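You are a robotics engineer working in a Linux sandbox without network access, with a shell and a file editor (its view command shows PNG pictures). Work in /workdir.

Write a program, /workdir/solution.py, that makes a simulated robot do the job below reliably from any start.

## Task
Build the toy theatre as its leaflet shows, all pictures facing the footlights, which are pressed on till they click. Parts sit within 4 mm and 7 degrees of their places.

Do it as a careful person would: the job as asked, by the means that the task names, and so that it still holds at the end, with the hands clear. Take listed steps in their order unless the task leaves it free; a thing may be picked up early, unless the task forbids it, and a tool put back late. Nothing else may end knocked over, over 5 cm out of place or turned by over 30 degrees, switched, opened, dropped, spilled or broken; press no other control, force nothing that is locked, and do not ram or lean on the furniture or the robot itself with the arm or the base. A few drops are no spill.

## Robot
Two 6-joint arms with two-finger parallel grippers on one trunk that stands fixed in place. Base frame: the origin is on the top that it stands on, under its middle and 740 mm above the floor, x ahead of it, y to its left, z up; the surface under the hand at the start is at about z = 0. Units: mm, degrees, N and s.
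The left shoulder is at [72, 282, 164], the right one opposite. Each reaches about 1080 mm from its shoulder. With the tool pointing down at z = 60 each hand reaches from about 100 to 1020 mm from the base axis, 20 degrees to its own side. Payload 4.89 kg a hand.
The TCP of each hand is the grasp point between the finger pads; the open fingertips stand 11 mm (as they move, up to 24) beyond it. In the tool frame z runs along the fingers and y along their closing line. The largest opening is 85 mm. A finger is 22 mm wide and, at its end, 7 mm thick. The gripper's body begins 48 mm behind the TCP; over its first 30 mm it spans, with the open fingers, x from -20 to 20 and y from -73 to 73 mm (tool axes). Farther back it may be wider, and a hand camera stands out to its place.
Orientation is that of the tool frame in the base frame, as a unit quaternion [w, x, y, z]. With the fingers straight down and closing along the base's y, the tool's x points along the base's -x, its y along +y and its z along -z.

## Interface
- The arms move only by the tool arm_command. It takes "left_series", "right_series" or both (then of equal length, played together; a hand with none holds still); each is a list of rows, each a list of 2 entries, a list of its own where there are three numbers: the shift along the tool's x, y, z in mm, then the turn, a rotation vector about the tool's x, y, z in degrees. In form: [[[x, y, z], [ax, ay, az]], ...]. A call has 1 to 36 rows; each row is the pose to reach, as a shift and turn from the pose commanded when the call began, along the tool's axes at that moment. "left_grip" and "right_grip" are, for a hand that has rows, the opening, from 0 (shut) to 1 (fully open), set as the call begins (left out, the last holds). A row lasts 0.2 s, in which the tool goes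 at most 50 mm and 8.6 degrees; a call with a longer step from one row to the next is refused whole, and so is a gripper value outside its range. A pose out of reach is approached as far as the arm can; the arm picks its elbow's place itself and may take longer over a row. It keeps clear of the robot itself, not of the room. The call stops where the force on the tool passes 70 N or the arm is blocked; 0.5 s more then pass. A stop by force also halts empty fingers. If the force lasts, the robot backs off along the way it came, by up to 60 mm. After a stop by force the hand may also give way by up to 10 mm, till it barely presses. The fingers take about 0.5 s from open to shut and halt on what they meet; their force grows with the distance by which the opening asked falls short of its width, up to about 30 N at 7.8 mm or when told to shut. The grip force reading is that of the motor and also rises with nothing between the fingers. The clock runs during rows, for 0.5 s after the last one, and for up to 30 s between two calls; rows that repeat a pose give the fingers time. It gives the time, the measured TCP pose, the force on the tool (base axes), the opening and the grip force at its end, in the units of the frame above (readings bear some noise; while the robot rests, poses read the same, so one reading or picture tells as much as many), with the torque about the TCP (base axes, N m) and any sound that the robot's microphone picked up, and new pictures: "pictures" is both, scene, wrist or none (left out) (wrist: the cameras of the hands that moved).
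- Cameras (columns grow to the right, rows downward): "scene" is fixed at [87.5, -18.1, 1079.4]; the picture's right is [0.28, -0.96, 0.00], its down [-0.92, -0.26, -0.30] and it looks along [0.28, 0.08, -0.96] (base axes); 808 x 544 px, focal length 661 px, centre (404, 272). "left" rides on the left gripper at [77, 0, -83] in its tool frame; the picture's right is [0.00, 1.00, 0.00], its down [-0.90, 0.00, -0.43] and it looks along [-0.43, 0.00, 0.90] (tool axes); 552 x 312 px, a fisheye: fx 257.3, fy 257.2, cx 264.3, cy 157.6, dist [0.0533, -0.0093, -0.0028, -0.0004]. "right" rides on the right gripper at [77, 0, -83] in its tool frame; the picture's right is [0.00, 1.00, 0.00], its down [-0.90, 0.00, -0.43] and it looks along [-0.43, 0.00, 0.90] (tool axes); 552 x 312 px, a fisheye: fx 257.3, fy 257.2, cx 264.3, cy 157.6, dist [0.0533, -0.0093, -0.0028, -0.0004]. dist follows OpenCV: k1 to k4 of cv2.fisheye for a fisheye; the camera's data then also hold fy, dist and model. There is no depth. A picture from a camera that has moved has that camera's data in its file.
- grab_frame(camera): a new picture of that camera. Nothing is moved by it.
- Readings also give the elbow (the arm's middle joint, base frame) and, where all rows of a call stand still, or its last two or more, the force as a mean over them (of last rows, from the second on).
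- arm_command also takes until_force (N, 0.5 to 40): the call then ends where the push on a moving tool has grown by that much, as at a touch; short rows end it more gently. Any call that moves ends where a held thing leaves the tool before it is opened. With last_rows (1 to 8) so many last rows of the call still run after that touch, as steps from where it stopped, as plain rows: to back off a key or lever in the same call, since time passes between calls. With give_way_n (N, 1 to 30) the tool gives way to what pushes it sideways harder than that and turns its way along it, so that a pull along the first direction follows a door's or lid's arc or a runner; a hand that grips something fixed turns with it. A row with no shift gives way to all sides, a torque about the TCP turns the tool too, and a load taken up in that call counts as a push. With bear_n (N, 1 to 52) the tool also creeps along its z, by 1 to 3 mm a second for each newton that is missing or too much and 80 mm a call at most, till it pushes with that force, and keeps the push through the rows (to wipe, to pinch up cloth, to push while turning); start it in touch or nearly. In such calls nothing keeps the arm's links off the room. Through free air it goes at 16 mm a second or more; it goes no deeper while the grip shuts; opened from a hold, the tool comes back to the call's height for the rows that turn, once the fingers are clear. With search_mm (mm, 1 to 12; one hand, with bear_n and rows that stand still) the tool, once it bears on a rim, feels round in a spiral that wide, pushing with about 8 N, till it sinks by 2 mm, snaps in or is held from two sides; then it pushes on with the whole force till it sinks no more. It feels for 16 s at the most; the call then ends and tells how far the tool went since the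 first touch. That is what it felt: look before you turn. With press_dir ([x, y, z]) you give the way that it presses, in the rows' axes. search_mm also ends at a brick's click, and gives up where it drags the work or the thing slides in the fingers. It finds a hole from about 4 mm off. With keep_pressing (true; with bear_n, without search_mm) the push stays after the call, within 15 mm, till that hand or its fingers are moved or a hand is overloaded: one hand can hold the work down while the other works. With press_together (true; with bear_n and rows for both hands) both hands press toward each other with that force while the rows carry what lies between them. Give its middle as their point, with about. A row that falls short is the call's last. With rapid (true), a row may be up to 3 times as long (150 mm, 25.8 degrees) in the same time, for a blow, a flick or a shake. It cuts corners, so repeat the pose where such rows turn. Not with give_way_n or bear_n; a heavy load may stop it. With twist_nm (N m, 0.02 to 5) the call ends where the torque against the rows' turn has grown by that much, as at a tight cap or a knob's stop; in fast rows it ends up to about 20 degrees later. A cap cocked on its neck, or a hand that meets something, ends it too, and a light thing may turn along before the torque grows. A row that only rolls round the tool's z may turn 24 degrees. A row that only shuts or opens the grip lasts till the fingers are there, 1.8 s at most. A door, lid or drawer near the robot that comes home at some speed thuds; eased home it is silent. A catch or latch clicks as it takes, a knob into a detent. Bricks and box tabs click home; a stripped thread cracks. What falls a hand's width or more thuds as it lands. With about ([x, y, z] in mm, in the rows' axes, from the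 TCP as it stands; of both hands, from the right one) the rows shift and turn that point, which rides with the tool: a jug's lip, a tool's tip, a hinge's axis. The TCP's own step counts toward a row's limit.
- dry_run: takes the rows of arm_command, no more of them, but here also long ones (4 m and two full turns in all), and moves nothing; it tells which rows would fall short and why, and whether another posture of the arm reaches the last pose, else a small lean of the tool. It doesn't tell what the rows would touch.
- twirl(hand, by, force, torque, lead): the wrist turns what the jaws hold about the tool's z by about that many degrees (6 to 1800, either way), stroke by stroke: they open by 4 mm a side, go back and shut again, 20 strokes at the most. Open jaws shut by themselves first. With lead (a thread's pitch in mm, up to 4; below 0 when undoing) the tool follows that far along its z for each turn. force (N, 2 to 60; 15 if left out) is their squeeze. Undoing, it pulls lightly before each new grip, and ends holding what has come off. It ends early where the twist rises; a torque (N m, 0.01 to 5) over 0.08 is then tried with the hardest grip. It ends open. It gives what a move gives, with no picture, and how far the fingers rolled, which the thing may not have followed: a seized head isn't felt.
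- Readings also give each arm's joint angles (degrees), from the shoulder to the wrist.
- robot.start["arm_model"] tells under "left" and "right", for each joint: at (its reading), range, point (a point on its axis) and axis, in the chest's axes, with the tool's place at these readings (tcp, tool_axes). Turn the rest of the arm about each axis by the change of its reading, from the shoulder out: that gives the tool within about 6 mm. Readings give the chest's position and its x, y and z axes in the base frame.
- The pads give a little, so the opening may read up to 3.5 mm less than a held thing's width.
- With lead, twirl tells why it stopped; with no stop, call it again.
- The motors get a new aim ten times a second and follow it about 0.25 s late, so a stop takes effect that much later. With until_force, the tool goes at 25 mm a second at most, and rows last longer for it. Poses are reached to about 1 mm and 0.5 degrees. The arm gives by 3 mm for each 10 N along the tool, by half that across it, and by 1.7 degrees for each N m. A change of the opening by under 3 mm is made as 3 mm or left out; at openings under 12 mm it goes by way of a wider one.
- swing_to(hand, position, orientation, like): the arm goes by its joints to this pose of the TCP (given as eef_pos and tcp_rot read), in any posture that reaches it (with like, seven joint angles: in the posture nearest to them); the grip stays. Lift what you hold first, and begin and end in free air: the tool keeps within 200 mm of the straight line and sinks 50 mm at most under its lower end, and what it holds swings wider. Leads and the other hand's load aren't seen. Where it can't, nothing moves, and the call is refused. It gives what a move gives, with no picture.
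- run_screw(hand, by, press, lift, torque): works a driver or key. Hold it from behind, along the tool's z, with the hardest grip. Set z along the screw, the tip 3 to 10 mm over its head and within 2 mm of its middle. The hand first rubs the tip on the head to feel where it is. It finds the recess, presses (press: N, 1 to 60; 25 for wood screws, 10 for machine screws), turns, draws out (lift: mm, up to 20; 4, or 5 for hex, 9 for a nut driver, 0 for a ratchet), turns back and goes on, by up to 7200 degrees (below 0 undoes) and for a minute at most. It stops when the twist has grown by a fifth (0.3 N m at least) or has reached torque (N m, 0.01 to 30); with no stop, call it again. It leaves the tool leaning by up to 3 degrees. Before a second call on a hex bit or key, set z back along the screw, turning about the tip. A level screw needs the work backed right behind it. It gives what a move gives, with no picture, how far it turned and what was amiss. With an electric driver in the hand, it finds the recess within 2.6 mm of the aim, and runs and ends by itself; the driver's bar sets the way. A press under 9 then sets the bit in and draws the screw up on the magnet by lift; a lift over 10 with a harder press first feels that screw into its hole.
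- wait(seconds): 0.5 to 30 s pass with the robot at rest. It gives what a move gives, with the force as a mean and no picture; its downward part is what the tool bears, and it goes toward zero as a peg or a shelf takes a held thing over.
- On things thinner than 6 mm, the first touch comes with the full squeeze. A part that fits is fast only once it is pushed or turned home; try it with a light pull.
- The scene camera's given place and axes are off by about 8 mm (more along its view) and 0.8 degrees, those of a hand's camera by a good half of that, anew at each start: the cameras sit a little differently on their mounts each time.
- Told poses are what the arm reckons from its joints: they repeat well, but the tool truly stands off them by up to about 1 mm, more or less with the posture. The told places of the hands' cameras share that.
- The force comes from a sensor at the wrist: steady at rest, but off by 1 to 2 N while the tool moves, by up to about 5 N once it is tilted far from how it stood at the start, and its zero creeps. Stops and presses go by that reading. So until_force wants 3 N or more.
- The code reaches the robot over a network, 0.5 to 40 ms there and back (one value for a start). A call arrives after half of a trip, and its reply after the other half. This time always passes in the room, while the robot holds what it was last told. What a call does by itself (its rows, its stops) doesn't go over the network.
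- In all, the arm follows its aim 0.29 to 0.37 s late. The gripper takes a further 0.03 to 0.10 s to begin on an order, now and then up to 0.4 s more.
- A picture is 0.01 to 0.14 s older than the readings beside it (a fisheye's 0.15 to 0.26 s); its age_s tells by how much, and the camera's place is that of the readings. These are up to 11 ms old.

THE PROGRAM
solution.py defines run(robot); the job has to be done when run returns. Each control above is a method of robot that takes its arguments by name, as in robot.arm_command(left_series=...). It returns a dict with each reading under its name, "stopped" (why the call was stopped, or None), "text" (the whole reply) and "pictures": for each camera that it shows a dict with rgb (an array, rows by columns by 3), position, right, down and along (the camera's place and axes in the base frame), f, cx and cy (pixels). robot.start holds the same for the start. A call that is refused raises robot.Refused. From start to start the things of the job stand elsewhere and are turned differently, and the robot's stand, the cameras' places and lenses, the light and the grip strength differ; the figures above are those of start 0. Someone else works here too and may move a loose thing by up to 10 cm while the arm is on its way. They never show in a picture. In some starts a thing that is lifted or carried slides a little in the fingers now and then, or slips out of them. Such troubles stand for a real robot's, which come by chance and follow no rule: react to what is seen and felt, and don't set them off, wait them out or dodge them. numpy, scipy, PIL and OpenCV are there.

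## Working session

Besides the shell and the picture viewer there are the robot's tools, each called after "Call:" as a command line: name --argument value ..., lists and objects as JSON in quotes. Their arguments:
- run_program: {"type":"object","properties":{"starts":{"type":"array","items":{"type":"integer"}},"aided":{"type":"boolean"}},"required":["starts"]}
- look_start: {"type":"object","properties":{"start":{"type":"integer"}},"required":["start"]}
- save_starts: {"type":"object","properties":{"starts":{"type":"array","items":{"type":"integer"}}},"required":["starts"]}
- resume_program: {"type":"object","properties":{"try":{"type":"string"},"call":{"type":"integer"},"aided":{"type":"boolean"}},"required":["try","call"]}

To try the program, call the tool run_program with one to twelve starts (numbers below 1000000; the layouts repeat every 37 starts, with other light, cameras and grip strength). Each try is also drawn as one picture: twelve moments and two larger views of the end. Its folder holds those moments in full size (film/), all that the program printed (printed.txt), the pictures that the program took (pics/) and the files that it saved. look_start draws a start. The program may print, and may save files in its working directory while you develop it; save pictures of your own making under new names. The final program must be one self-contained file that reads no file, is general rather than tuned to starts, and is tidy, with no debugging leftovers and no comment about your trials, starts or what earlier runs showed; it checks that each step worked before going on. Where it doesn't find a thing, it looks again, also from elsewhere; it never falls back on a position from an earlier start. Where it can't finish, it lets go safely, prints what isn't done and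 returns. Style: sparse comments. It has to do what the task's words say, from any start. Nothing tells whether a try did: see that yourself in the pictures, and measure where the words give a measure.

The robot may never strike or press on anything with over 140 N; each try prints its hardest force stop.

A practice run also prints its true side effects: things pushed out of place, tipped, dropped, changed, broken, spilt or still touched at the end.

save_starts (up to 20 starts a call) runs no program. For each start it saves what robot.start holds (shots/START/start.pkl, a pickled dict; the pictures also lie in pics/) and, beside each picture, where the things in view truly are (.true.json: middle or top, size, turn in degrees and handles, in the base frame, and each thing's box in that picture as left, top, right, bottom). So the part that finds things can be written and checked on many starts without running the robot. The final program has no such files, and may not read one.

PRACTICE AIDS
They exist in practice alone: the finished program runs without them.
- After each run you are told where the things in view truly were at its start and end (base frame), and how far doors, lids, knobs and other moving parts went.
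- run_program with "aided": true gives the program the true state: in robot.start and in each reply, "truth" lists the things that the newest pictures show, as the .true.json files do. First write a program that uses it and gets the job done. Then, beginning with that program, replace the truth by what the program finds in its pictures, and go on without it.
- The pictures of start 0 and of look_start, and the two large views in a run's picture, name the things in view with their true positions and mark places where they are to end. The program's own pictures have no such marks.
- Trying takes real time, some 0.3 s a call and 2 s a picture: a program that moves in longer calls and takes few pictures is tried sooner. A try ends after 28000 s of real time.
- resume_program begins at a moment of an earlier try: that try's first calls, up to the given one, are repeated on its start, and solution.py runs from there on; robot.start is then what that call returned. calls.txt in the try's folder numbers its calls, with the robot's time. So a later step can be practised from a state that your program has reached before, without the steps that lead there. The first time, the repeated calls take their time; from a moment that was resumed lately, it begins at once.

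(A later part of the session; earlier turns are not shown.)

```bash
cd /workdir && grep -n -E "PRINT|> move|heaps|> take|> set_aside|> insert|find |70 N|NOWAY" runs/024_start14/calls.log | cut -c1-230 | awk '!/NOWAY/ || ++n<6'; grep -c NOWAY runs/024_start14/calls.log; grep -c fit_knob runs/024_start14/calls.log
```

```text
554:221 t1692.5 arm_ {'left_series': '18r [-237.0, 53.9, 62.9, -14.8, 0.0, -88.8]', 'pictures': 'wrist'} -> [540.1, 30.6, 133.3] w28.0 F[-1.8, 2.3, 0.9] M[-0.09, -0.17, 0.0] stops so far: 1, the hardest at 70 N ; stopped in row 17
555:# PRINT finial 2: the left hand was stopped on its way: stopped in row 17 (left hand): the force on the tool passed its limit at 70 N (the readings are from after the stop); the commanded pose is now the measured one
557:222 t1695.0 arm_ {'left_series': '3r [-7.4, 0.3, -44.4, 0.0, 0.0, 0.0]', 'until_force': 12} -> [540.2, 30.6, 178.1] w31.2 F[-0.4, 1.2, -1.5] M[-0.13, -0.1, -0.02] stops so far: 1, the hardest at 70 N
558:223 t1697.5 arm_ {'left_series': '5r [14.8, 1.3, 99.8, 0.0, -0.1, -0.3]', 'pictures': 'wrist'} -> [540.8, 31.7, 81.4] w29.2 F[-7.4, 2.7, 10.5] M[0.09, -0.1, 0.1] stops so far: 1, the hardest at 70 N
559:224 t1701.2 arm_ {'left_series': '14r [-2.1, 2.1, 0.4, 14.9, 0.0, 88.8]', 'pictures': 'wrist'} -> [544.3, 34.1, 77.5] w30.0 F[-0.5, 1.7, -1.5] M[-0.24, -0.11, 0.02] stops so far: 1, the hardest at 70 N
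564:225 t1707.7 arm_ {'left_series': '17r [279.8, -270.5, -175.0, 0.8, 15.7, -90.4]', 'pictures': 'wrist'} -> [273.7, 339.4, 202.6] w30.0 F[0.8, 1.7, -2.0] M[-0.21, 0.12, 0.05] stops so far: 1, the hardest at 70 N
566:226 t1710.8 arm_ {'left_series': '6r [-93.6, -97.3, -17.9, -0.0, -0.0, 0.0]', 'pictures': 'wrist'} -> [369.1, 242.0, 203.3] w30.0 F[0.1, 1.9, -2.0] M[-0.26, 0.05, 0.05] stops so far: 1, the hardest at 70 N
568:227 t1714.3 arm_ {'left_series': '8r [0.0, 225.0, -0.1, 0.0, 0.0, 0.0]', 'pictures': 'wrist'} -> [368.9, 466.8, 203.4] w30.0 F[0.4, 1.5, -1.9] M[-0.18, 0.05, 0.05] stops so far: 1, the hardest at 70 N
570:228 t1718.6 arm_ {'left_series': '11r [234.7, -225.0, 42.6, -0.0, 0.2, -0.0]', 'pictures': 'wrist'} -> [129.9, 242.5, 203.7] w30.0 F[0.5, 1.8, -1.7] M[-0.22, 0.09, 0.09] stops so far: 1, the hardest at 70 N
572:229 t1722.9 arm_ {'left_series': '11r [-234.5, -225.2, -43.6, 0.0, -0.0, 0.0]', 'pictures': 'wrist'} -> [368.1, 16.9, 204.0] w30.0 F[0.1, 2.3, -1.6] M[-0.3, 0.02, 0.08] stops so far: 1, the hardest at 70 N
574:230 t1726.8 arm_ {'left_series': '9r [-185.5, -20.7, 94.2, -0.0, -20.0, -0.0]', 'pictures': 'wrist'} -> [532.7, -4.1, 77.4] w30.0 F[-0.5, 1.0, -0.5] M[-0.1, -0.1, 0.01] stops so far: 1, the hardest at 70 N
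575:231 t1730.5 arm_ {'left_series': '14r [-2.7, 2.1, 0.4, 14.8, 0.0, 88.8]', 'pictures': 'wrist'} -> [536.3, -2.3, 77.3] w30.0 F[-0.9, 1.6, -1.7] M[-0.22, -0.15, 0.05] stops so far: 1, the hardest at 70 N
580:232 t1736.8 arm_ {'left_series': '16r [219.5, 71.3, -165.0, 0.8, 15.7, -90.4]', 'pictures': 'wrist'} -> [608.1, 241.1, 204.0] w30.0 F[0.1, 1.4, -2.0] M[-0.17, 0.04, 0.04] stops so far: 1, the hardest at 70 N
582:233 t1742.0 arm_ {'left_series': '16r [469.1, -224.9, 87.0, 0.0, -0.0, -0.0]', 'pictures': 'wrist'} -> [130.4, 18.1, 204.1] w30.0 F[0.1, 1.8, -2.1] M[-0.23, 0.05, 0.05] stops so far: 1, the hardest at 70 N
584:234 t1747.9 arm_ {'left_series': '20r [-468.9, 449.4, -86.8, 0.0, 0.0, -0.0]', 'pictures': 'wrist'} -> [608.5, 465.9, 204.0] w30.0 F[0.1, 1.8, -2.0] M[-0.25, 0.04, 0.09] stops so far: 1, the hardest at 70 N
586:235 t1752.7 arm_ {'left_series': '14r [0.6, -449.6, 0.1, 0.0, -0.0, 0.0]', 'pictures': 'wrist'} -> [607.2, 15.7, 203.4] w30.0 F[0.0, 2.1, -2.3] M[-0.29, 0.05, 0.07] stops so far: 1, the hardest at 70 N
588:236 t1757.0 arm_ {'left_series': '12r [201.9, 363.7, -60.6, -0.0, -10.5, -0.0]'} -> [419.9, 379.9, 300.2] w30.0 F[0.2, 1.8, -1.1] M[-0.21, 0.0, 0.03] stops so far: 1, the hardest at 70 N
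589:237 t1758.8 arm_ {'right_series': '5r [30.9, 71.7, 96.3, 0.0, 10.5, -0.0]', 'pictures': 'wrist'} -> [368.4, -208.2, 204.1] w16.0 F[-0.4, -0.4, 0.9] M[0.04, -0.12, 0.03] stops so far: 1, the hardest at 70 N
591:238 t1762.4 arm_ {'right_series': '9r [-39.7, -191.8, 97.9, -0.0, -20.0, -0.0]', 'pictures': 'wrist'} -> [389.4, -399.7, 100.8] w16.0 F[0.6, -0.7, 0.9] M[0.08, 0.09, 0.04] stops so far: 1, the hardest at 70 N
592:239 t1766.0 arm_ {'right_series': '14r [-2.2, 2.1, 0.4, 14.8, 0.0, 88.8]', 'pictures': 'wrist'} -> [391.5, -397.8, 100.3] w16.0 F[1.1, -1.2, 1.5] M[0.18, 0.1, -0.01] stops so far: 1, the hardest at 70 N
597:240 t1772.0 arm_ {'right_series': '16r [169.9, -261.6, -133.4, 0.8, 15.7, -90.4]', 'pictures': 'wrist'} -> [131.1, -207.5, 204.0] w16.0 F[1.6, -0.6, 1.2] M[0.07, 0.15, 0.03] stops so far: 1, the hardest at 70 N
599:241 t1776.9 arm_ {'right_series': '15r [-468.8, 0.1, -86.8, 0.0, 0.0, -0.0]', 'pictures': 'wrist'} -> [607.5, -208.2, 203.9] w16.0 F[0.1, -0.1, 1.5] M[-0.02, -0.08, 0.03] stops so far: 1, the hardest at 70 N
601:242 t1780.9 arm_ {'right_series': '11r [234.4, -225.1, 43.4, 0.0, 0.0, -0.0]', 'pictures': 'wrist'} -> [368.5, -433.1, 204.1] w16.0 F[1.1, -0.8, 0.6] M[0.12, 0.09, 0.03] stops so far: 1, the hardest at 70 N
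603:243 t1784.3 arm_ {'right_series': '8r [-240.2, -13.9, -44.5, 8.2, -0.0, -44.2]', 'pictures': 'wrist'} -> [613.1, -447.1, 203.8] w16.0 F[0.0, -0.7, 1.6] M[0.11, -0.09, -0.01] stops so far: 1, the hardest at 70 N
605:244 t1787.7 arm_ {'right_series': '8r [49.7, 268.8, -88.7, -4.1, -10.0, 44.8]'} -> [399.9, -280.4, 300.1] w16.0 F[0.9, -0.2, 0.7] M[0.03, 0.1, 0.04] stops so far: 1, the hardest at 70 N
606:245 t1791.5 arm_ {'left_series': '15r [126.8, 77.9, 133.4, 15.3, -15.3, 89.0]', 'pictures': 'wrist'} -> [294.1, 458.7, 167.4] w30.0 F[-0.2, 1.1, -1.1] M[-0.18, -0.03, 0.03] stops so far: 1, the hardest at 70 N
608:246 t1794.4 arm_ {'left_series': '6r [-91.7, 95.0, 32.8, -0.0, -0.0, -0.0]', 'pictures': 'wrist'} -> [388.2, 360.9, 166.3] w30.0 F[-0.8, 1.5, -1.7] M[-0.25, -0.09, 0.08] stops so far: 1, the hardest at 70 N
610:247 t1797.7 arm_ {'left_series': '8r [212.1, -0.1, -75.0, -0.0, -0.0, -0.0]', 'pictures': 'wrist'} -> [388.7, 586.2, 166.7] w30.0 F[-0.6, 1.2, -1.5] M[-0.19, -0.08, 0.06] stops so far: 1, the hardest at 70 N
612:248 t1804.7 arm_ {'left_series': '24r [-429.4, -179.4, 118.1, -49.0, 17.8, -152.7]'} -> [208.8, 142.3, 198.4] w30.0 F[0.7, 2.0, -1.7] M[-0.18, 0.1, 0.08] stops so far: 1, the hardest at 70 N
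613:249 t1806.6 arm_ {'left_series': '6r [46.2, 41.9, 30.8, 5.5, -3.3, -21.8]', 'pictures': 'wrist'} -> [149.7, 122.6, 166.8] w30.0 F[0.3, 1.6, -1.9] M[-0.12, 0.0, 0.05] stops so far: 1, the hardest at 70 N
615:250 t1812.9 arm_ {'left_series': '22r [-425.0, -33.2, 148.2, -54.9, 0.1, -155.6]'} -> [182.7, 573.0, 169.1] w30.0 F[-0.4, 1.6, -1.5] M[-0.26, -0.03, 0.07] stops so far: 1, the hardest at 70 N
616:251 t1814.4 arm_ {'left_series': '4r [4.2, -35.3, 0.9, -5.0, -0.1, -14.2]', 'pictures': 'wrist'} -> [149.5, 585.6, 166.6] w30.0 F[-0.5, 1.4, -1.2] M[-0.22, -0.08, 0.06] stops so far: 1, the hardest at 70 N
621:# NOWAY left T(388.5,135.7,166.7|y90.0 t160)
622:252 t1821.5 arm_ {'left_series': '21r [-21.4, 191.7, -50.0, 7.4, -13.2, 160.6]'} -> [341.1, 582.5, 220.5] w30.0 F[-0.1, 2.2, -2.0] M[-0.36, 0.01, 0.07] stops so far: 1, the hardest at 70 N
623:253 t1826.4 arm_ {'left_series': '21r [284.9, -121.2, 37.9, -14.0, 4.0, 160.7]'} -> [537.9, 339.8, 214.6] w30.0 F[0.2, 2.5, -2.3] M[-0.4, 0.12, 0.12] stops so far: 1, the hardest at 70 N
624:254 t1830.8 arm_ {'left_series': '18r [-254.0, -182.4, 97.7, 7.1, 7.0, 122.6]', 'pictures': 'wrist'} -> [507.5, 16.8, 167.2] w30.0 F[0.5, 3.2, -2.5] M[-0.39, 0.2, 0.17] stops so far: 1, the hardest at 70 N
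626:255 t1835.7 arm_ {'left_series': '15r [112.9, -343.9, -39.7, -30.1, -0.0, -84.8]', 'pictures': 'wrist'} -> [627.2, 361.2, 166.7] w30.0 F[-0.5, 1.0, -1.5] M[-0.17, -0.08, 0.04] stops so far: 1, the hardest at 70 N
628:256 t1841.4 arm_ {'left_series': '18r [-212.1, -477.0, 75.2, -0.0, 0.0, -0.0]', 'pictures': 'wrist'} -> [150.1, 136.0, 166.6] w30.0 F[-0.2, 1.2, -1.2] M[-0.19, -0.03, 0.03] stops so far: 1, the hardest at 70 N
630:257 t1848.0 arm_ {'left_series': '22r [424.2, 477.0, -150.0, 0.0, 0.0, -0.0]', 'pictures': 'wrist'} -> [627.1, 586.1, 166.1] w30.0 F[-0.4, 1.0, -1.4] M[-0.18, -0.05, 0.04] stops so far: 1, the hardest at 70 N
632:258 t1855.6 arm_ {'left_series': '26r [-615.7, -84.2, 217.6, -45.0, -0.0, -127.3]', 'pictures': 'wrist'} -> [542.7, -67.0, 167.3] w30.0 F[-0.2, 1.0, -0.8] M[-0.06, -0.1, 0.0] stops so far: 1, the hardest at 70 N
634:259 t1860.2 arm_ {'left_series': '14r [-260.4, 403.3, -48.9, 7.7, 18.5, 44.5]'} -> [420.2, 379.8, 299.4] w30.0 F[-0.1, 1.7, -1.8] M[-0.21, -0.04, 0.03] stops so far: 1, the hardest at 70 N
635:260 t1864.1 arm_ {'right_series': '15r [11.4, 190.7, 133.5, 15.3, -15.3, 89.1]', 'pictures': 'wrist'} -> [388.4, -89.7, 166.7] w16.0 F[1.1, -1.3, 2.0] M[0.21, 0.08, -0.06] stops so far: 1, the hardest at 70 N
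637:261 t1868.3 arm_ {'right_series': '11r [0.1, -238.5, 0.0, -0.0, -0.0, 0.0]', 'pictures': 'wrist'} -> [150.1, -89.2, 166.8] w16.0 F[1.1, -1.3, 2.3] M[0.24, 0.07, -0.05] stops so far: 1, the hardest at 70 N
639:262 t1875.4 arm_ {'right_series': '25r [-172.1, 442.4, 53.6, -50.0, 13.2, -155.6]'} -> [592.4, -269.6, 173.7] w16.0 F[0.4, 0.1, 0.1] M[0.01, 0.03, 0.04] stops so far: 1, the hardest at 70 N
640:263 t1877.1 arm_ {'right_series': '5r [44.0, -50.0, -12.4, 3.3, -3.3, -18.2]', 'pictures': 'wrist'} -> [626.7, -327.3, 167.7] w16.0 F[-0.3, 0.1, -0.4] M[0.02, -0.04, 0.0] stops so far: 1, the hardest at 70 N
642:264 t1883.4 arm_ {'right_series': '22r [-16.8, 217.9, 7.1, 48.9, 9.7, 155.2]'} -> [408.8, -308.7, 165.6] w16.0 F[0.9, -0.7, 1.4] M[0.12, 0.07, -0.03] stops so far: 1, the hardest at 70 N
643:265 t1885.1 arm_ {'right_series': '5r [1.4, -21.1, 1.2, -0.7, -4.0, 18.2]', 'pictures': 'wrist'} -> [388.4, -313.9, 166.6] w16.0 F[1.4, -0.6, 1.8] M[0.14, 0.13, -0.05] stops so far: 1, the hardest at 70 N
645:266 t1889.8 arm_ {'right_series': '14r [-112.2, -119.6, 39.7, 30.1, 0.0, 84.8]', 'pictures': 'wrist'} -> [268.5, -433.1, 167.1] w16.0 F[0.7, 0.0, 2.1] M[-0.02, -0.06, 0.04] stops so far: 1, the hardest at 70 N
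647:267 t1894.4 arm_ {'right_series': '14r [337.5, -119.0, -119.6, -30.1, 0.0, -84.8]', 'pictures': 'wrist'} -> [626.9, -314.2, 166.6] w16.0 F[0.2, -1.0, 2.1] M[0.18, -0.05, 0.01] stops so far: 1, the hardest at 70 N
649:268 t1899.7 arm_ {'right_series': '17r [-54.9, -211.1, 89.8, -22.6, 7.8, -87.2]', 'pictures': 'wrist'} -> [415.5, -395.8, 100.6] w16.0 F[0.7, 0.1, 0.6] M[-0.03, 0.09, 0.02] stops so far: 1, the hardest at 70 N
650:269 t1903.3 arm_ {'right_series': '14r [-2.1, 2.1, 0.4, 14.9, -0.0, 88.7]', 'pictures': 'wrist'} -> [417.6, -394.3, 100.3] w16.0 F[1.1, -0.8, 1.4] M[0.13, 0.1, 0.0] stops so far: 1, the hardest at 70 N
655:270 t1909.7 arm_ {'right_series': '18r [248.8, 64.0, -27.4, -14.8, 0.0, -88.8]', 'pictures': 'wrist'} -> [481.6, -144.5, 86.0] w16.0 F[1.0, -0.5, 0.7] M[0.04, 0.13, 0.03] stops so far: 1, the hardest at 70 N
656:271 t1913.4 arm_ {'right_series': '14r [-2.2, 2.2, 0.3, 14.8, 0.0, 88.8]', 'pictures': 'wrist'} -> [484.2, -142.0, 85.9] w16.0 F[0.4, -0.4, 1.8] M[0.07, 0.01, 0.0] stops so far: 1, the hardest at 70 N
661:272 t1919.0 arm_ {'right_series': '14r [-12.0, 15.8, 1.9, -14.8, 0.0, -88.8]', 'pictures': 'wrist'} -> [499.8, -154.6, 86.1] w16.0 F[0.1, -0.6, 1.1] M[0.04, 0.03, 0.02] stops so far: 1, the hardest at 70 N
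662:273 t1922.6 arm_ {'right_series': '14r [-2.1, 2.2, 0.3, 14.9, -0.0, 88.8]', 'pictures': 'wrist'} -> [502.2, -152.0, 86.1] w16.0 F[0.7, -0.5, 1.2] M[0.07, 0.05, 0.0] stops so far: 1, the hardest at 70 N
667:274 t1929.1 arm_ {'right_series': '18r [-100.7, 1.8, 16.8, -14.9, 0.0, -88.8]', 'pictures': 'wrist'} -> [503.3, -254.4, 86.9] w16.0 F[0.8, -0.9, 0.9] M[0.13, 0.11, 0.02] stops so far: 1, the hardest at 70 N
668:275 t1932.7 arm_ {'right_series': '14r [-2.2, 2.2, 0.4, 14.9, 0.0, 88.8]', 'pictures': 'wrist'} -> [506.0, -251.9, 86.5] w16.0 F[0.5, -1.4, 1.3] M[0.19, 0.0, -0.01] stops so far: 1, the hardest at 70 N
673:276 t1938.4 arm_ {'right_series': '14r [-63.0, -106.1, -205.9, -7.5, 7.4, -89.8]'} -> [399.7, -279.8, 299.8] w16.0 F[0.6, -0.4, 0.8] M[0.04, 0.07, 0.01] stops so far: 1, the hardest at 70 N
674:277 t1941.2 arm_ {'left_series': '10r [156.4, -111.3, 213.7, -0.2, -9.4, 0.0]', 'pictures': 'wrist'} -> [263.0, 268.1, 86.2] w30.0 F[-0.8, 1.2, -1.1] M[-0.14, -0.16, 0.01] stops so far: 1, the hardest at 70 N
675:278 t1944.8 arm_ {'left_series': '14r [-2.5, 2.1, 0.3, 14.9, -0.0, 88.8]', 'pictures': 'wrist'} -> [266.2, 270.9, 86.0] w30.0 F[-0.8, 1.8, -1.9] M[-0.3, -0.13, 0.04] stops so far: 1, the hardest at 70 N
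680:279 t1949.6 arm_ {'left_series': '9r [-115.4, 88.0, -10.2, 0.0, -13.0, -0.0]', 'pictures': 'wrist'} -> [354.3, 158.5, 115.5] w30.0 F[-0.3, 1.5, -1.2] M[-0.24, -0.03, 0.07] stops so far: 1, the hardest at 70 N
681:280 t1952.2 arm_ {'left_series': '9r [-10.4, -27.1, 4.3, -17.2, 0.0, -41.6]', 'pictures': 'wrist'} -> [327.0, 147.5, 115.3] w30.0 F[-0.7, 0.6, -0.9] M[-0.06, -0.12, 0.03] stops so far: 1, the hardest at 70 N
686:281 t1957.3 arm_ {'left_series': '12r [106.4, 14.0, -12.7, -12.5, 12.3, -43.4]', 'pictures': 'wrist'} -> [263.6, 230.4, 86.4] w30.0 F[-0.8, 0.9, -1.1] M[-0.1, -0.17, 0.0] stops so far: 1, the hardest at 70 N
687:282 t1961.0 arm_ {'left_series': '14r [-2.1, 2.1, 0.4, 14.8, 0.0, 88.8]', 'pictures': 'wrist'} -> [266.2, 232.4, 86.7] w30.0 F[-0.1, 1.6, -1.9] M[-0.25, -0.04, 0.03] stops so far: 1, the hardest at 70 N
692:283 t1966.6 arm_ {'left_series': '14r [13.3, 15.8, -16.4, -14.9, 0.0, -88.8]', 'pictures': 'wrist'} -> [282.2, 247.9, 99.8] w30.0 F[-0.8, 1.0, -1.4] M[-0.13, -0.16, 0.0] stops so far: 1, the hardest at 70 N
693:284 t1970.3 arm_ {'left_series': '14r [-2.1, 2.1, 0.3, 14.9, -0.0, 88.7]', 'pictures': 'wrist'} -> [283.6, 250.1, 100.6] w30.0 F[-0.7, 1.3, -1.7] M[-0.19, -0.13, 0.05] stops so far: 1, the hardest at 70 N
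698:285 t1975.9 arm_ {'left_series': '14r [95.2, 136.2, -218.2, -7.4, 7.4, -89.8]'} -> [420.1, 380.2, 299.6] w30.0 F[-0.6, 1.3, -2.4] M[-0.17, -0.13, 0.01] stops so far: 1, the hardest at 70 N
699:286 t1978.7 arm_ {'right_series': '10r [-87.8, -102.1, 213.6, 0.0, -9.5, -0.0]', 'pictures': 'wrist'} -> [487.0, -381.8, 87.0] w16.0 F[0.6, -0.7, 0.6] M[0.08, 0.06, 0.04] stops so far: 1, the hardest at 70 N
700:287 t1982.3 arm_ {'right_series': '14r [-2.4, 2.1, 0.5, 14.8, 0.0, 88.8]', 'pictures': 'wrist'} -> [490.2, -380.2, 86.5] w16.0 F[1.7, -0.1, 1.3] M[0.02, 0.18, -0.02] stops so far: 1, the hardest at 70 N
705:288 t1988.0 arm_ {'right_series': '14r [63.4, -89.8, -227.2, -7.4, 7.5, -89.7]'} -> [400.7, -279.9, 300.5] w16.0 F[0.6, -1.0, 0.6] M[0.11, 0.04, 0.01] stops so far: 1, the hardest at 70 N
706:289 t1990.5 arm_ {'left_series': '9r [-63.8, -131.9, 199.6, -0.0, -9.5, 0.0]', 'pictures': 'wrist'} -> [483.9, 248.1, 99.8] w30.0 F[-0.5, 1.0, -1.5] M[-0.12, -0.15, 0.01] stops so far: 1, the hardest at 70 N
707:290 t1994.2 arm_ {'left_series': '14r [-2.1, 2.1, 0.3, 14.8, 0.0, 88.8]', 'pictures': 'wrist'} -> [486.0, 250.2, 100.1] w30.0 F[-0.6, 1.7, -1.9] M[-0.24, -0.11, 0.05] stops so far: 1, the hardest at 70 N
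712:291 t1999.8 arm_ {'left_series': '14r [95.1, -66.0, -218.3, -7.5, 7.5, -89.8]'} -> [420.0, 379.4, 300.1] w30.0 F[-0.1, 1.5, -2.1] M[-0.21, -0.07, 0.03] stops so far: 1, the hardest at 70 N
713:292 t2002.4 arm_ {'right_series': '9r [-91.6, -74.0, 213.7, -0.0, -9.5, 0.0]', 'pictures': 'wrist'} -> [491.7, -353.8, 86.4] w16.0 F[1.0, -0.3, 1.2] M[0.03, 0.13, 0.03] stops so far: 1, the hardest at 70 N
< truncated lines 75-124 >
...stops so far: 1, the hardest at 70 N
846:343 t2217.3 arm_ {'left_series': '14r [-247.9, -58.0, -184.2, -7.5, 7.4, -89.8]'} -> [419.9, 380.3, 299.7] w30.0 F[0.0, 1.8, -1.5] M[-0.25, 0.01, 0.05] stops so far: 1, the hardest at 70 N
847:344 t2221.3 arm_ {'right_series': '16r [-84.0, -207.9, 222.6, 7.5, -7.5, 89.8]', 'pictures': 'wrist'} -> [483.6, -488.4, 77.5] w16.0 F[0.2, -1.0, 1.3] M[0.12, -0.03, 0.03] stops so far: 1, the hardest at 70 N
848:345 t2226.2 arm_ {'right_series': '19r [-5.0, -38.2, -17.4, -24.8, -10.2, -86.7]', 'pictures': 'wrist'} -> [446.0, -490.1, 95.8] w16.0 F[1.2, -0.6, 0.2] M[0.07, 0.14, 0.05] stops so far: 1, the hardest at 70 N
853:346 t2230.7 arm_ {'right_series': '9r [-36.2, 210.1, -206.3, 0.0, 22.5, 0.0]'} -> [399.9, -280.2, 299.8] w16.0 F[0.8, -0.8, 0.5] M[0.09, 0.09, 0.03] stops so far: 1, the hardest at 70 N
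854:347 t2235.2 arm_ {'left_series': '17r [242.4, -346.1, 204.3, 0.0, -22.5, 0.0]', 'pictures': 'wrist'} -> [178.2, 33.6, 95.8] w30.0 F[-1.1, 0.6, -0.5] M[-0.03, -0.2, 0.03] stops so far: 1, the hardest at 70 N
855:348 t2241.4 arm_ {'left_series': '25r [-136.5, -1.5, -88.1, 49.9, 13.1, 151.4]'} -> [270.3, 32.0, 229.7] w30.0 F[0.3, 2.3, -2.2] M[-0.32, 0.1, 0.1] stops so far: 1, the hardest at 70 N
856:349 t2243.7 arm_ {'left_series': '8r [35.1, 16.7, 89.4, -1.4, -5.4, 22.1]', 'pictures': 'wrist'} -> [286.1, 33.8, 133.2] w30.0 F[0.4, 2.4, -1.8] M[-0.3, 0.11, 0.16] stops so far: 1, the hardest at 70 N
860:350 t2250.6 arm_ {'left_series': '26r [-107.7, -56.6, 38.1, -45.1, -0.0, -127.3]', 'pictures': 'wrist'} -> [171.8, 90.5, 133.3] w30.0 F[-1.2, 1.3, -1.0] M[-0.17, -0.21, 0.05] stops so far: 1, the hardest at 70 N
865:351 t2257.1 arm_ {'left_series': '14r [-77.7, 164.4, 45.8, 16.1, -2.8, 42.0]', 'pictures': 'wrist'} -> [349.8, 144.4, 116.3] w30.0 F[-0.5, 1.8, -1.1] M[-0.26, -0.05, 0.07] stops so far: 1, the hardest at 70 N
866:352 t2262.8 arm_ {'left_series': '23r [-98.3, 1.9, 2.0, -52.9, 11.5, -154.7]'} -> [352.7, 52.6, 152.4] w30.0 F[0.5, 2.5, -1.8] M[-0.28, 0.04, 0.06] stops so far: 1, the hardest at 70 N
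867:353 t2264.5 arm_ {'left_series': '5r [15.3, -2.5, -5.1, 1.6, -4.2, -17.9]', 'pictures': 'wrist'} -> [350.2, 36.9, 152.7] w30.0 F[0.6, 2.6, -1.7] M[-0.24, 0.06, 0.07] stops so far: 1, the hardest at 70 N
872:354 t2269.8 arm_ {'left_series': '13r [-372.9, -69.8, -24.4, 15.3, 15.3, 89.0]'} -> [419.7, 379.7, 299.3] w30.0 F[-0.4, 1.2, -1.7] M[-0.16, -0.09, 0.05] stops so far: 1, the hardest at 70 N
873:355 t2272.2 arm_ {'right_series': '8r [32.2, 62.2, 213.5, -0.0, -9.5, 0.0]', 'pictures': 'wrist'} -> [368.0, -217.6, 86.4] w16.0 F[0.7, 0.0, 0.5] M[0.0, 0.06, 0.03] stops so far: 1, the hardest at 70 N
874:356 t2275.9 arm_ {'right_series': '14r [-2.1, 2.1, 0.3, 14.8, 0.0, 88.8]', 'pictures': 'wrist'} -> [369.8, -215.9, 86.2] w16.0 F[0.7, -1.1, 0.7] M[0.12, 0.04, 0.01] stops so far: 1, the hardest at 70 N
879:357 t2282.0 arm_ {'right_series': '17r [35.0, 13.9, -20.1, -14.9, 0.0, -88.8]', 'pictures': 'wrist'} -> [383.8, -178.0, 100.3] w16.0 F[0.5, -1.2, 0.7] M[0.15, 0.05, 0.05] stops so far: 1, the hardest at 70 N
880:358 t2285.7 arm_ {'right_series': '14r [-2.1, 2.1, 0.3, 14.8, 0.0, 88.8]', 'pictures': 'wrist'} -> [385.7, -175.9, 100.4] w16.0 F[0.6, -0.8, 0.5] M[0.09, 0.05, 0.02] stops so far: 1, the hardest at 70 N
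885:359 t2292.0 arm_ {'right_series': '18r [-234.9, 79.9, 39.3, -14.8, 0.0, -88.8]', 'pictures': 'wrist'} -> [465.8, -414.1, 100.3] w16.0 F[0.8, -0.9, 0.9] M[0.12, 0.12, 0.06] stops so far: 1, the hardest at 70 N
886:360 t2295.6 arm_ {'right_series': '14r [-2.1, 2.1, 0.3, 14.8, 0.0, 88.8]', 'pictures': 'wrist'} -> [468.4, -412.0, 100.7] w16.0 F[0.2, -0.4, 1.2] M[0.05, -0.03, 0.02] stops so far: 1, the hardest at 70 N
891:# PRINT finial 2: no loose finial is in sight
893:361 t2300.0 arm_ {'right_series': '3r [-7.4, -0.1, -44.4, 0.0, 0.0, 0.0]', 'until_force': 12} -> [468.2, -411.9, 145.3] w16.0 F[0.0, -0.9, 0.9] M[0.13, -0.05, 0.03] stops so far: 1, the hardest at 70 N
894:# > move [373.38 438.85   9.  ] 70
895:362 t2303.4 arm_ {'right_series': '13r [105.0, -68.6, -173.7, -7.5, 7.3, -89.7]'} -> [399.4, -279.7, 299.5] w16.0 F[0.6, -0.6, -0.3] M[0.08, 0.03, 0.03] stops so far: 1, the hardest at 70 N
896:363 t2307.0 arm_ {'left_series': '14r [-228.1, 32.6, 75.4, -9.0, 9.0, 89.7]', 'pictures': 'wrist'} -> [647.8, 413.2, 224.5] w30.0 F[-0.3, 1.7, -1.7] M[-0.18, -0.09, 0.03] stops so far: 1, the hardest at 70 N
897:# heaps 1v 40 => [[660.25 424.35  30.  ]]
898:364 t2311.1 arm_ {'left_series': '12r [-8.2, 12.3, 98.8, 9.0, -9.0, -89.6]', 'left_grip': 0.5882352941176471} -> [659.8, 424.7, 125.9] w50.0 F[-0.4, 1.8, -1.7] M[-0.24, -0.07, 0.05] stops so far: 1, the hardest at 70 N
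899:365 t2315.4 arm_ {'left_series': '12r [-0.0, -0.1, 90.0, 0.0, 0.0, -0.0]', 'until_force': 6} -> [659.9, 424.9, 35.6] w50.4 F[-0.2, 2.5, -0.4] M[-0.32, -0.04, 0.06] stops so far: 1, the hardest at 70 N
900:366 t2321.7 arm_ {'left_series': '4r [0.0, 0.0, 0.0, 0.0, 0.0, 0.0]', 'left_grip': 0.0} -> [659.9, 425.0, 36.1] w3.6 F[-0.2, 2.4, 0.0] M[-0.29, -0.08, 0.07] stops so far: 1, the hardest at 70 N
901:367 t2327.6 arm_ {'left_series': '26r [-0.4, 0.0, -380.0, 0.0, 0.0, -0.0]'} -> [660.3, 424.8, 416.2] w3.2 F[-0.3, 2.0, -1.9] M[-0.27, -0.06, 0.05] stops so far: 1, the hardest at 70 N
902:368 t2332.3 arm_ {'left_series': '20r [286.9, 14.3, -17.7, -0.0, -0.1, -0.0]'} -> [373.9, 438.6, 433.4] w3.2 F[-0.7, 2.4, -2.0] M[-0.32, -0.13, 0.05] stops so far: 1, the hardest at 70 N
903:369 t2338.2 arm_ {'left_series': '26r [0.1, -0.2, 379.9, 0.0, -0.0, 0.0]'} -> [372.9, 438.6, 54.7] w3.2 F[-0.3, 1.8, -0.7] M[-0.23, -0.11, 0.05] stops so far: 1, the hardest at 70 N
904:370 t2340.1 arm_ {'left_series': '4r [0.0, 0.0, 0.0, 0.0, 0.0, 0.0]', 'left_grip': 0.7058823529411765} -> [372.8, 438.5, 54.1] w60.0 F[0.0, 1.8, -1.6] M[-0.23, -0.05, 0.06] stops so far: 1, the hardest at 70 N
905:371 t2342.2 arm_ {'left_series': '7r [0.0, 0.1, -90.0, 0.0, 0.0, 0.0]'} -> [373.2, 438.5, 144.0] w60.0 F[-0.3, 2.1, -1.9] M[-0.29, -0.1, 0.04] stops so far: 1, the hardest at 70 N
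906:372 t2343.8 arm_ {'left_series': '4r [14.0, -0.0, -80.3, 0.1, 11.5, 0.0]', 'pictures': 'wrist'} -> [359.2, 438.0, 224.6] w60.0 F[0.4, 2.7, -2.5] M[-0.38, 0.12, 0.12] stops so far: 1, the hardest at 70 N
907:# heaps 1v 40 => [[391.48 444.79  30.  ]]
908:373 t2347.6 arm_ {'left_series': '10r [-273.4, -25.8, -34.7, -8.6, -1.0, 44.2]', 'pictures': 'wrist'} -> [634.1, 413.1, 203.5] w60.0 F[-0.1, 2.1, -1.7] M[-0.29, -0.02, 0.08] stops so far: 1, the hardest at 70 N
910:374 t2351.7 arm_ {'left_series': '11r [-93.0, -0.7, 111.2, 0.3, -19.0, -45.1]', 'pictures': 'wrist'} -> [683.5, 362.4, 77.6] w60.0 F[-1.1, 1.1, -0.7] M[-0.13, -0.21, 0.03] stops so far: 1, the hardest at 70 N
911:375 t2355.1 arm_ {'left_series': '13r [21.6, 27.0, -21.8, 12.4, -12.3, 43.3]', 'pictures': 'wrist'} -> [658.9, 389.6, 95.1] w60.0 F[-0.8, 1.3, -0.4] M[-0.15, -0.12, 0.05] stops so far: 1, the hardest at 70 N
915:# find finial => [T(686.0,361.9,0.3|y-79.3 t0) loose finial 1148]
916:376 t2359.7 arm_ {'left_series': '14r [-21.9, 0.8, 50.0, -12.6, 11.9, -43.3]', 'left_grip': 0.32941176470588235, 'pictures': 'wrist'} -> [687.6, 362.3, 57.9] w27.6 F[-0.8, 1.7, -0.7] M[-0.21, -0.15, 0.02] stops so far: 1, the 
919:# > take left finial 2 loose finial 1148 T(687.7,361.8,27.5|y-180.0 t170)
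920:377 t2360.6 arm_ {'left_series': '1r [-0.3, -0.1, 0.1, -0.0, -0.0, 0.0]'} -> [687.6, 362.3, 58.0] w27.6 F[-0.7, 1.8, -0.7] M[-0.23, -0.14, 0.02] stops so far: 1, the hardest at 70 N
921:378 t2362.7 arm_ {'left_series': '7r [5.2, -0.1, 29.7, -0.0, -0.0, 0.0]', 'until_force': 8} -> [687.7, 361.9, 27.0] w27.6 F[-0.7, 1.4, -0.8] M[-0.18, -0.14, 0.02] stops so far: 1, the hardest at 70 N
922:379 t2363.6 arm_ {'left_series': '1r [-0.0, -0.0, -0.1, -0.0, -0.0, 0.0]'} -> [687.7, 361.9, 27.0] w27.6 F[-0.7, 1.4, -0.9] M[-0.17, -0.16, 0.02] stops so far: 1, the hardest at 70 N
923:380 t2365.3 arm_ {'left_series': '4r [0.0, 0.0, 0.0, 0.0, 0.0, 0.0]', 'left_grip': 0.0} -> [687.7, 361.9, 27.0] w16.0 F[-0.7, 1.4, -0.8] M[-0.17, -0.15, 0.02] stops so far: 1, the hardest at 70 N
924:381 t2366.8 arm_ {'left_series': '4r [-5.7, -0.0, -32.5, 0.0, 0.0, 0.0]'} -> [688.1, 361.9, 60.4] w16.0 F[-0.5, 1.6, -1.5] M[-0.2, -0.15, 0.0] stops so far: 1, the hardest at 70 N
925:# > set_aside left finial -10
926:382 t2369.7 arm_ {'left_series': '10r [288.1, -82.8, -55.8, -0.0, -0.1, 0.0]'} -> [394.5, 278.9, 65.3] w16.0 F[-0.8, 1.1, -1.2] M[-0.13, -0.16, 0.02] stops so far: 1, the hardest at 70 N
927:383 t2372.3 arm_ {'left_series': '33r [11.4, 0.0, 64.7, 0.0, 0.0, 0.0]', 'until_force': 3} -> [395.0, 279.1, 49.3] w16.0 F[-1.3, 1.5, -0.9] M[-0.15, -0.24, 0.01] stops so far: 1, the hardest at 70 N ; stopped in row 11 (left h
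929:384 t2374.0 arm_ {'left_series': '4r [0.0, 0.0, 0.0, 0.0, 0.0, 0.0]', 'left_grip': 0.3764705882352941} -> [395.0, 279.1, 49.3] w31.6 F[-1.1, 1.5, -0.8] M[-0.17, -0.21, 0.01] stops so far: 1, the hardest at 70 N
930:385 t2375.5 arm_ {'left_series': '4r [-7.8, -0.0, -44.3, 0.0, 0.0, 0.0]'} -> [394.4, 279.1, 94.2] w31.6 F[-0.7, 1.3, -1.5] M[-0.16, -0.16, 0.0] stops so far: 1, the hardest at 70 N
931:386 t2376.8 arm_ {'left_series': '3r [1.9, 0.2, -6.5, -0.0, 0.4, 0.1]', 'pictures': 'wrist'} -> [391.3, 279.2, 100.2] w31.6 F[-0.8, 1.8, -1.5] M[-0.24, -0.17, 0.0] stops so far: 1, the hardest at 70 N
932:387 t2380.5 arm_ {'left_series': '14r [-2.1, 2.1, 0.3, 14.9, 0.1, 88.8]', 'pictures': 'wrist'} -> [393.2, 281.4, 100.3] w31.6 F[-0.9, 2.0, -1.9] M[-0.29, -0.14, 0.06] stops so far: 1, the hardest at 70 N
936:# find finial => [T(393.7,278.6,22.1|y67.5 t0) loose finial 1150]
937:388 t2384.9 arm_ {'left_series': '14r [1.1, 0.0, 22.7, -7.4, 7.5, -89.8]', 'left_grip': 0.32941176470588235, 'pictures': 'wrist'} -> [393.9, 279.0, 77.6] w27.6 F[-0.6, 2.1, -1.3] M[-0.3, -0.14, 0.06] stops so far: 1, the harde
940:# > take left finial 2 loose finial 1150 T(393.5,278.7,47.9|y180.0 t180)
941:389 t2385.8 arm_ {'left_series': '1r [0.2, -0.0, -0.0, 0.0, 0.0, -0.0]'} -> [394.0, 279.0, 77.6] w27.6 F[-0.6, 2.2, -1.4] M[-0.33, -0.14, 0.06] stops so far: 1, the hardest at 70 N
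942:390 t2387.7 arm_ {'left_series': '6r [0.1, -0.1, 29.9, 0.0, 0.0, -0.0]', 'until_force': 8} -> [393.1, 279.0, 48.1] w27.6 F[-0.3, 2.3, -1.5] M[-0.33, -0.06, 0.05] stops so far: 1, the hardest at 70 N
943:391 t2388.7 arm_ {'left_series': '1r [-0.1, -0.0, 0.0, 0.0, 0.0, -0.0]'} -> [393.1, 279.0, 48.0] w27.6 F[-0.4, 1.9, -1.4] M[-0.28, -0.08, 0.05] stops so far: 1, the hardest at 70 N
944:392 t2390.6 arm_ {'left_series': '4r [0.0, 0.0, 0.0, 0.0, 0.0, 0.0]', 'left_grip': 0.0} -> [393.1, 279.0, 48.2] w15.6 F[-0.4, 2.1, -1.4] M[-0.28, -0.1, 0.05] stops so far: 1, the hardest at 70 N
945:393 t2392.1 arm_ {'left_series': '4r [-0.0, 0.0, -33.0, 0.0, 0.0, 0.0]'} -> [393.2, 279.0, 80.8] w15.6 F[-0.4, 2.0, -2.0] M[-0.28, -0.06, 0.02] stops so far: 1, the hardest at 70 N
946:# > insert left finial 2
947:394 t2396.3 arm_ {'left_series': '17r [111.5, -360.6, -130.3, 0.1, 0.0, 89.3]', 'pictures': 'wrist'} -> [282.2, -82.3, 210.5] w15.6 F[-0.2, 2.1, -1.5] M[-0.27, -0.05, 0.06] stops so far: 1, the hardest at 70 N
949:395 t2397.7 arm_ {'left_series': '3r [2.2, -42.1, 0.0, -0.0, -0.0, 0.0]'} -> [239.9, -80.0, 210.9] w15.6 F[-0.2, 2.2, -1.7] M[-0.29, -0.05, 0.06] stops so far: 1, the hardest at 70 N
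950:396 t2400.0 arm_ {'left_series': '8r [-0.0, -0.0, 26.6, -0.0, -0.0, 0.0]', 'until_force': 10, 'pictures': 'wrist'} -> [239.7, -80.2, 184.2] w15.6 F[-0.5, 2.0, -1.9] M[-0.27, -0.09, 0.04] stops so far: 1, the hardest at 70 N
953:397 t2400.9 arm_ {'left_series': '1r [0.1, -0.1, 2.0, -0.0, -0.0, 0.1]'} -> [239.6, -80.2, 182.3] w15.6 F[-0.2, 2.0, -1.9] M[-0.27, -0.07, 0.04] stops so far: 1, the hardest at 70 N
954:398 t2404.5 arm_ {'left_series': '14r [-0.0, 0.0, 27.2, 0.0, 0.0, 0.0]', 'until_force': 4} -> [240.0, -80.4, 158.4] w15.6 F[-0.4, 1.8, -0.5] M[-0.24, -0.1, 0.07] stops so far: 1, the hardest at 70 N ; stopped in row 14 (left h
956:399 t2406.2 arm_ {'left_series': '4r [0.0, 0.0, 0.0, 0.0, 0.0, 0.0]', 'left_grip': 0.3058823529411765} -> [240.0, -80.4, 158.4] w25.6 F[-0.4, 1.8, -1.2] M[-0.26, -0.08, 0.07] stops so far: 1, the hardest at 70 N
957:400 t2408.1 arm_ {'left_series': '6r [0.0, -0.1, -50.6, 0.0, 0.0, 0.0]', 'pictures': 'wrist'} -> [239.7, -80.3, 208.8] w25.6 F[-0.6, 2.2, -2.0] M[-0.28, -0.13, 0.04] stops so far: 1, the hardest at 70 N
961:# PRINT finial 2: in place
962:# > move [660.25 424.35  30.  ] 25
963:401 t2412.6 arm_ {'left_series': '18r [523.2, 144.5, -15.6, 8.9, 9.0, -89.0]', 'pictures': 'wrist'} -> [378.9, 443.9, 224.9] w25.6 F[0.2, 2.5, -2.0] M[-0.32, 0.05, 0.1] stops so far: 1, the hardest at 70 N
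964:# heaps 1v 40 => [[363.02 447.88  30.  ]]
965:402 t2414.9 arm_ {'left_series': '3r [-2.9, 3.5, 90.7, -0.0, -11.5, -0.0]', 'left_grip': 0.5882352941176471} -> [363.8, 447.9, 136.3] w49.6 F[-0.3, 2.2, -1.8] M[-0.27, -0.09, 0.03] stops so far: 1, the hardest at 70 N
966:403 t2419.2 arm_ {'left_series': '12r [0.3, -0.0, 90.7, 0.0, 0.0, -0.0]', 'until_force': 6} -> [363.5, 448.1, 45.7] w49.6 F[-0.7, 1.9, -1.0] M[-0.29, -0.1, 0.05] stops so far: 1, the hardest at 70 N
967:404 t2422.1 arm_ {'left_series': '4r [0.0, 0.0, 0.0, 0.0, 0.0, 0.0]', 'left_grip': 0.0} -> [363.8, 447.9, 47.2] w4.4 F[-0.5, 0.4, 4.2] M[-0.38, -0.12, 0.04] stops so far: 1, the hardest at 70 N
968:405 t2428.0 arm_ {'left_series': '26r [-0.2, 0.1, -379.9, 0.0, 0.0, -0.0]'} -> [362.9, 447.2, 424.9] w3.6 F[-0.2, 2.0, -2.1] M[-0.26, -0.06, 0.06] stops so far: 1, the hardest at 70 N
969:406 t2432.7 arm_ {'left_series': '20r [-297.3, -23.4, 0.1, 0.0, 0.0, 0.0]'} -> [660.3, 423.5, 425.3] w3.6 F[-0.7, 2.2, -1.9] M[-0.3, -0.12, 0.05] stops so far: 1, the hardest at 70 N
970:407 t2438.6 arm_ {'left_series': '26r [0.1, 0.1, 380.0, 0.0, 0.0, -0.0]'} -> [660.8, 424.1, 45.6] w3.6 F[-0.5, 1.7, 0.5] M[-0.25, -0.15, 0.06] stops so far: 1, the hardest at 70 N
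971:408 t2440.5 arm_ {'left_series': '4r [0.0, 0.0, 0.0, 0.0, 0.0, 0.0]', 'left_grip': 0.7058823529411765} -> [660.5, 424.0, 45.3] w59.6 F[-0.3, 1.7, -1.5] M[-0.23, -0.09, 0.06] stops so far: 1, the hardest at 70 N
972:409 t2442.4 arm_ {'left_series': '6r [-0.1, 0.0, -90.0, 0.0, 0.0, 0.0]'} -> [660.5, 423.9, 135.5] w60.0 F[-0.3, 2.3, -1.8] M[-0.29, -0.09, 0.05] stops so far: 1, the hardest at 70 N
973:410 t2444.2 arm_ {'left_series': '5r [38.6, -0.1, -65.7, 0.0, 1.6, -0.0]', 'pictures': 'wrist'} -> [621.7, 424.2, 200.5] w60.0 F[-0.3, 2.1, -1.9] M[-0.28, -0.07, 0.05] stops so far: 1, the hardest at 70 N
974:# heaps 1v 40 => [[661.8  412.64  30.  ]]
975:# PRINT The theatre is built.
976:411 t2447.2 arm_ {'left_series': '6r [204.2, -44.2, -93.9, -0.0, -1.5, -0.0]'} -> [420.9, 380.2, 300.5] w59.6 F[-0.4, 2.1, -1.4] M[-0.29, -0.08, 0.05] stops so far: 1, the hardest at 70 N
1
119
```

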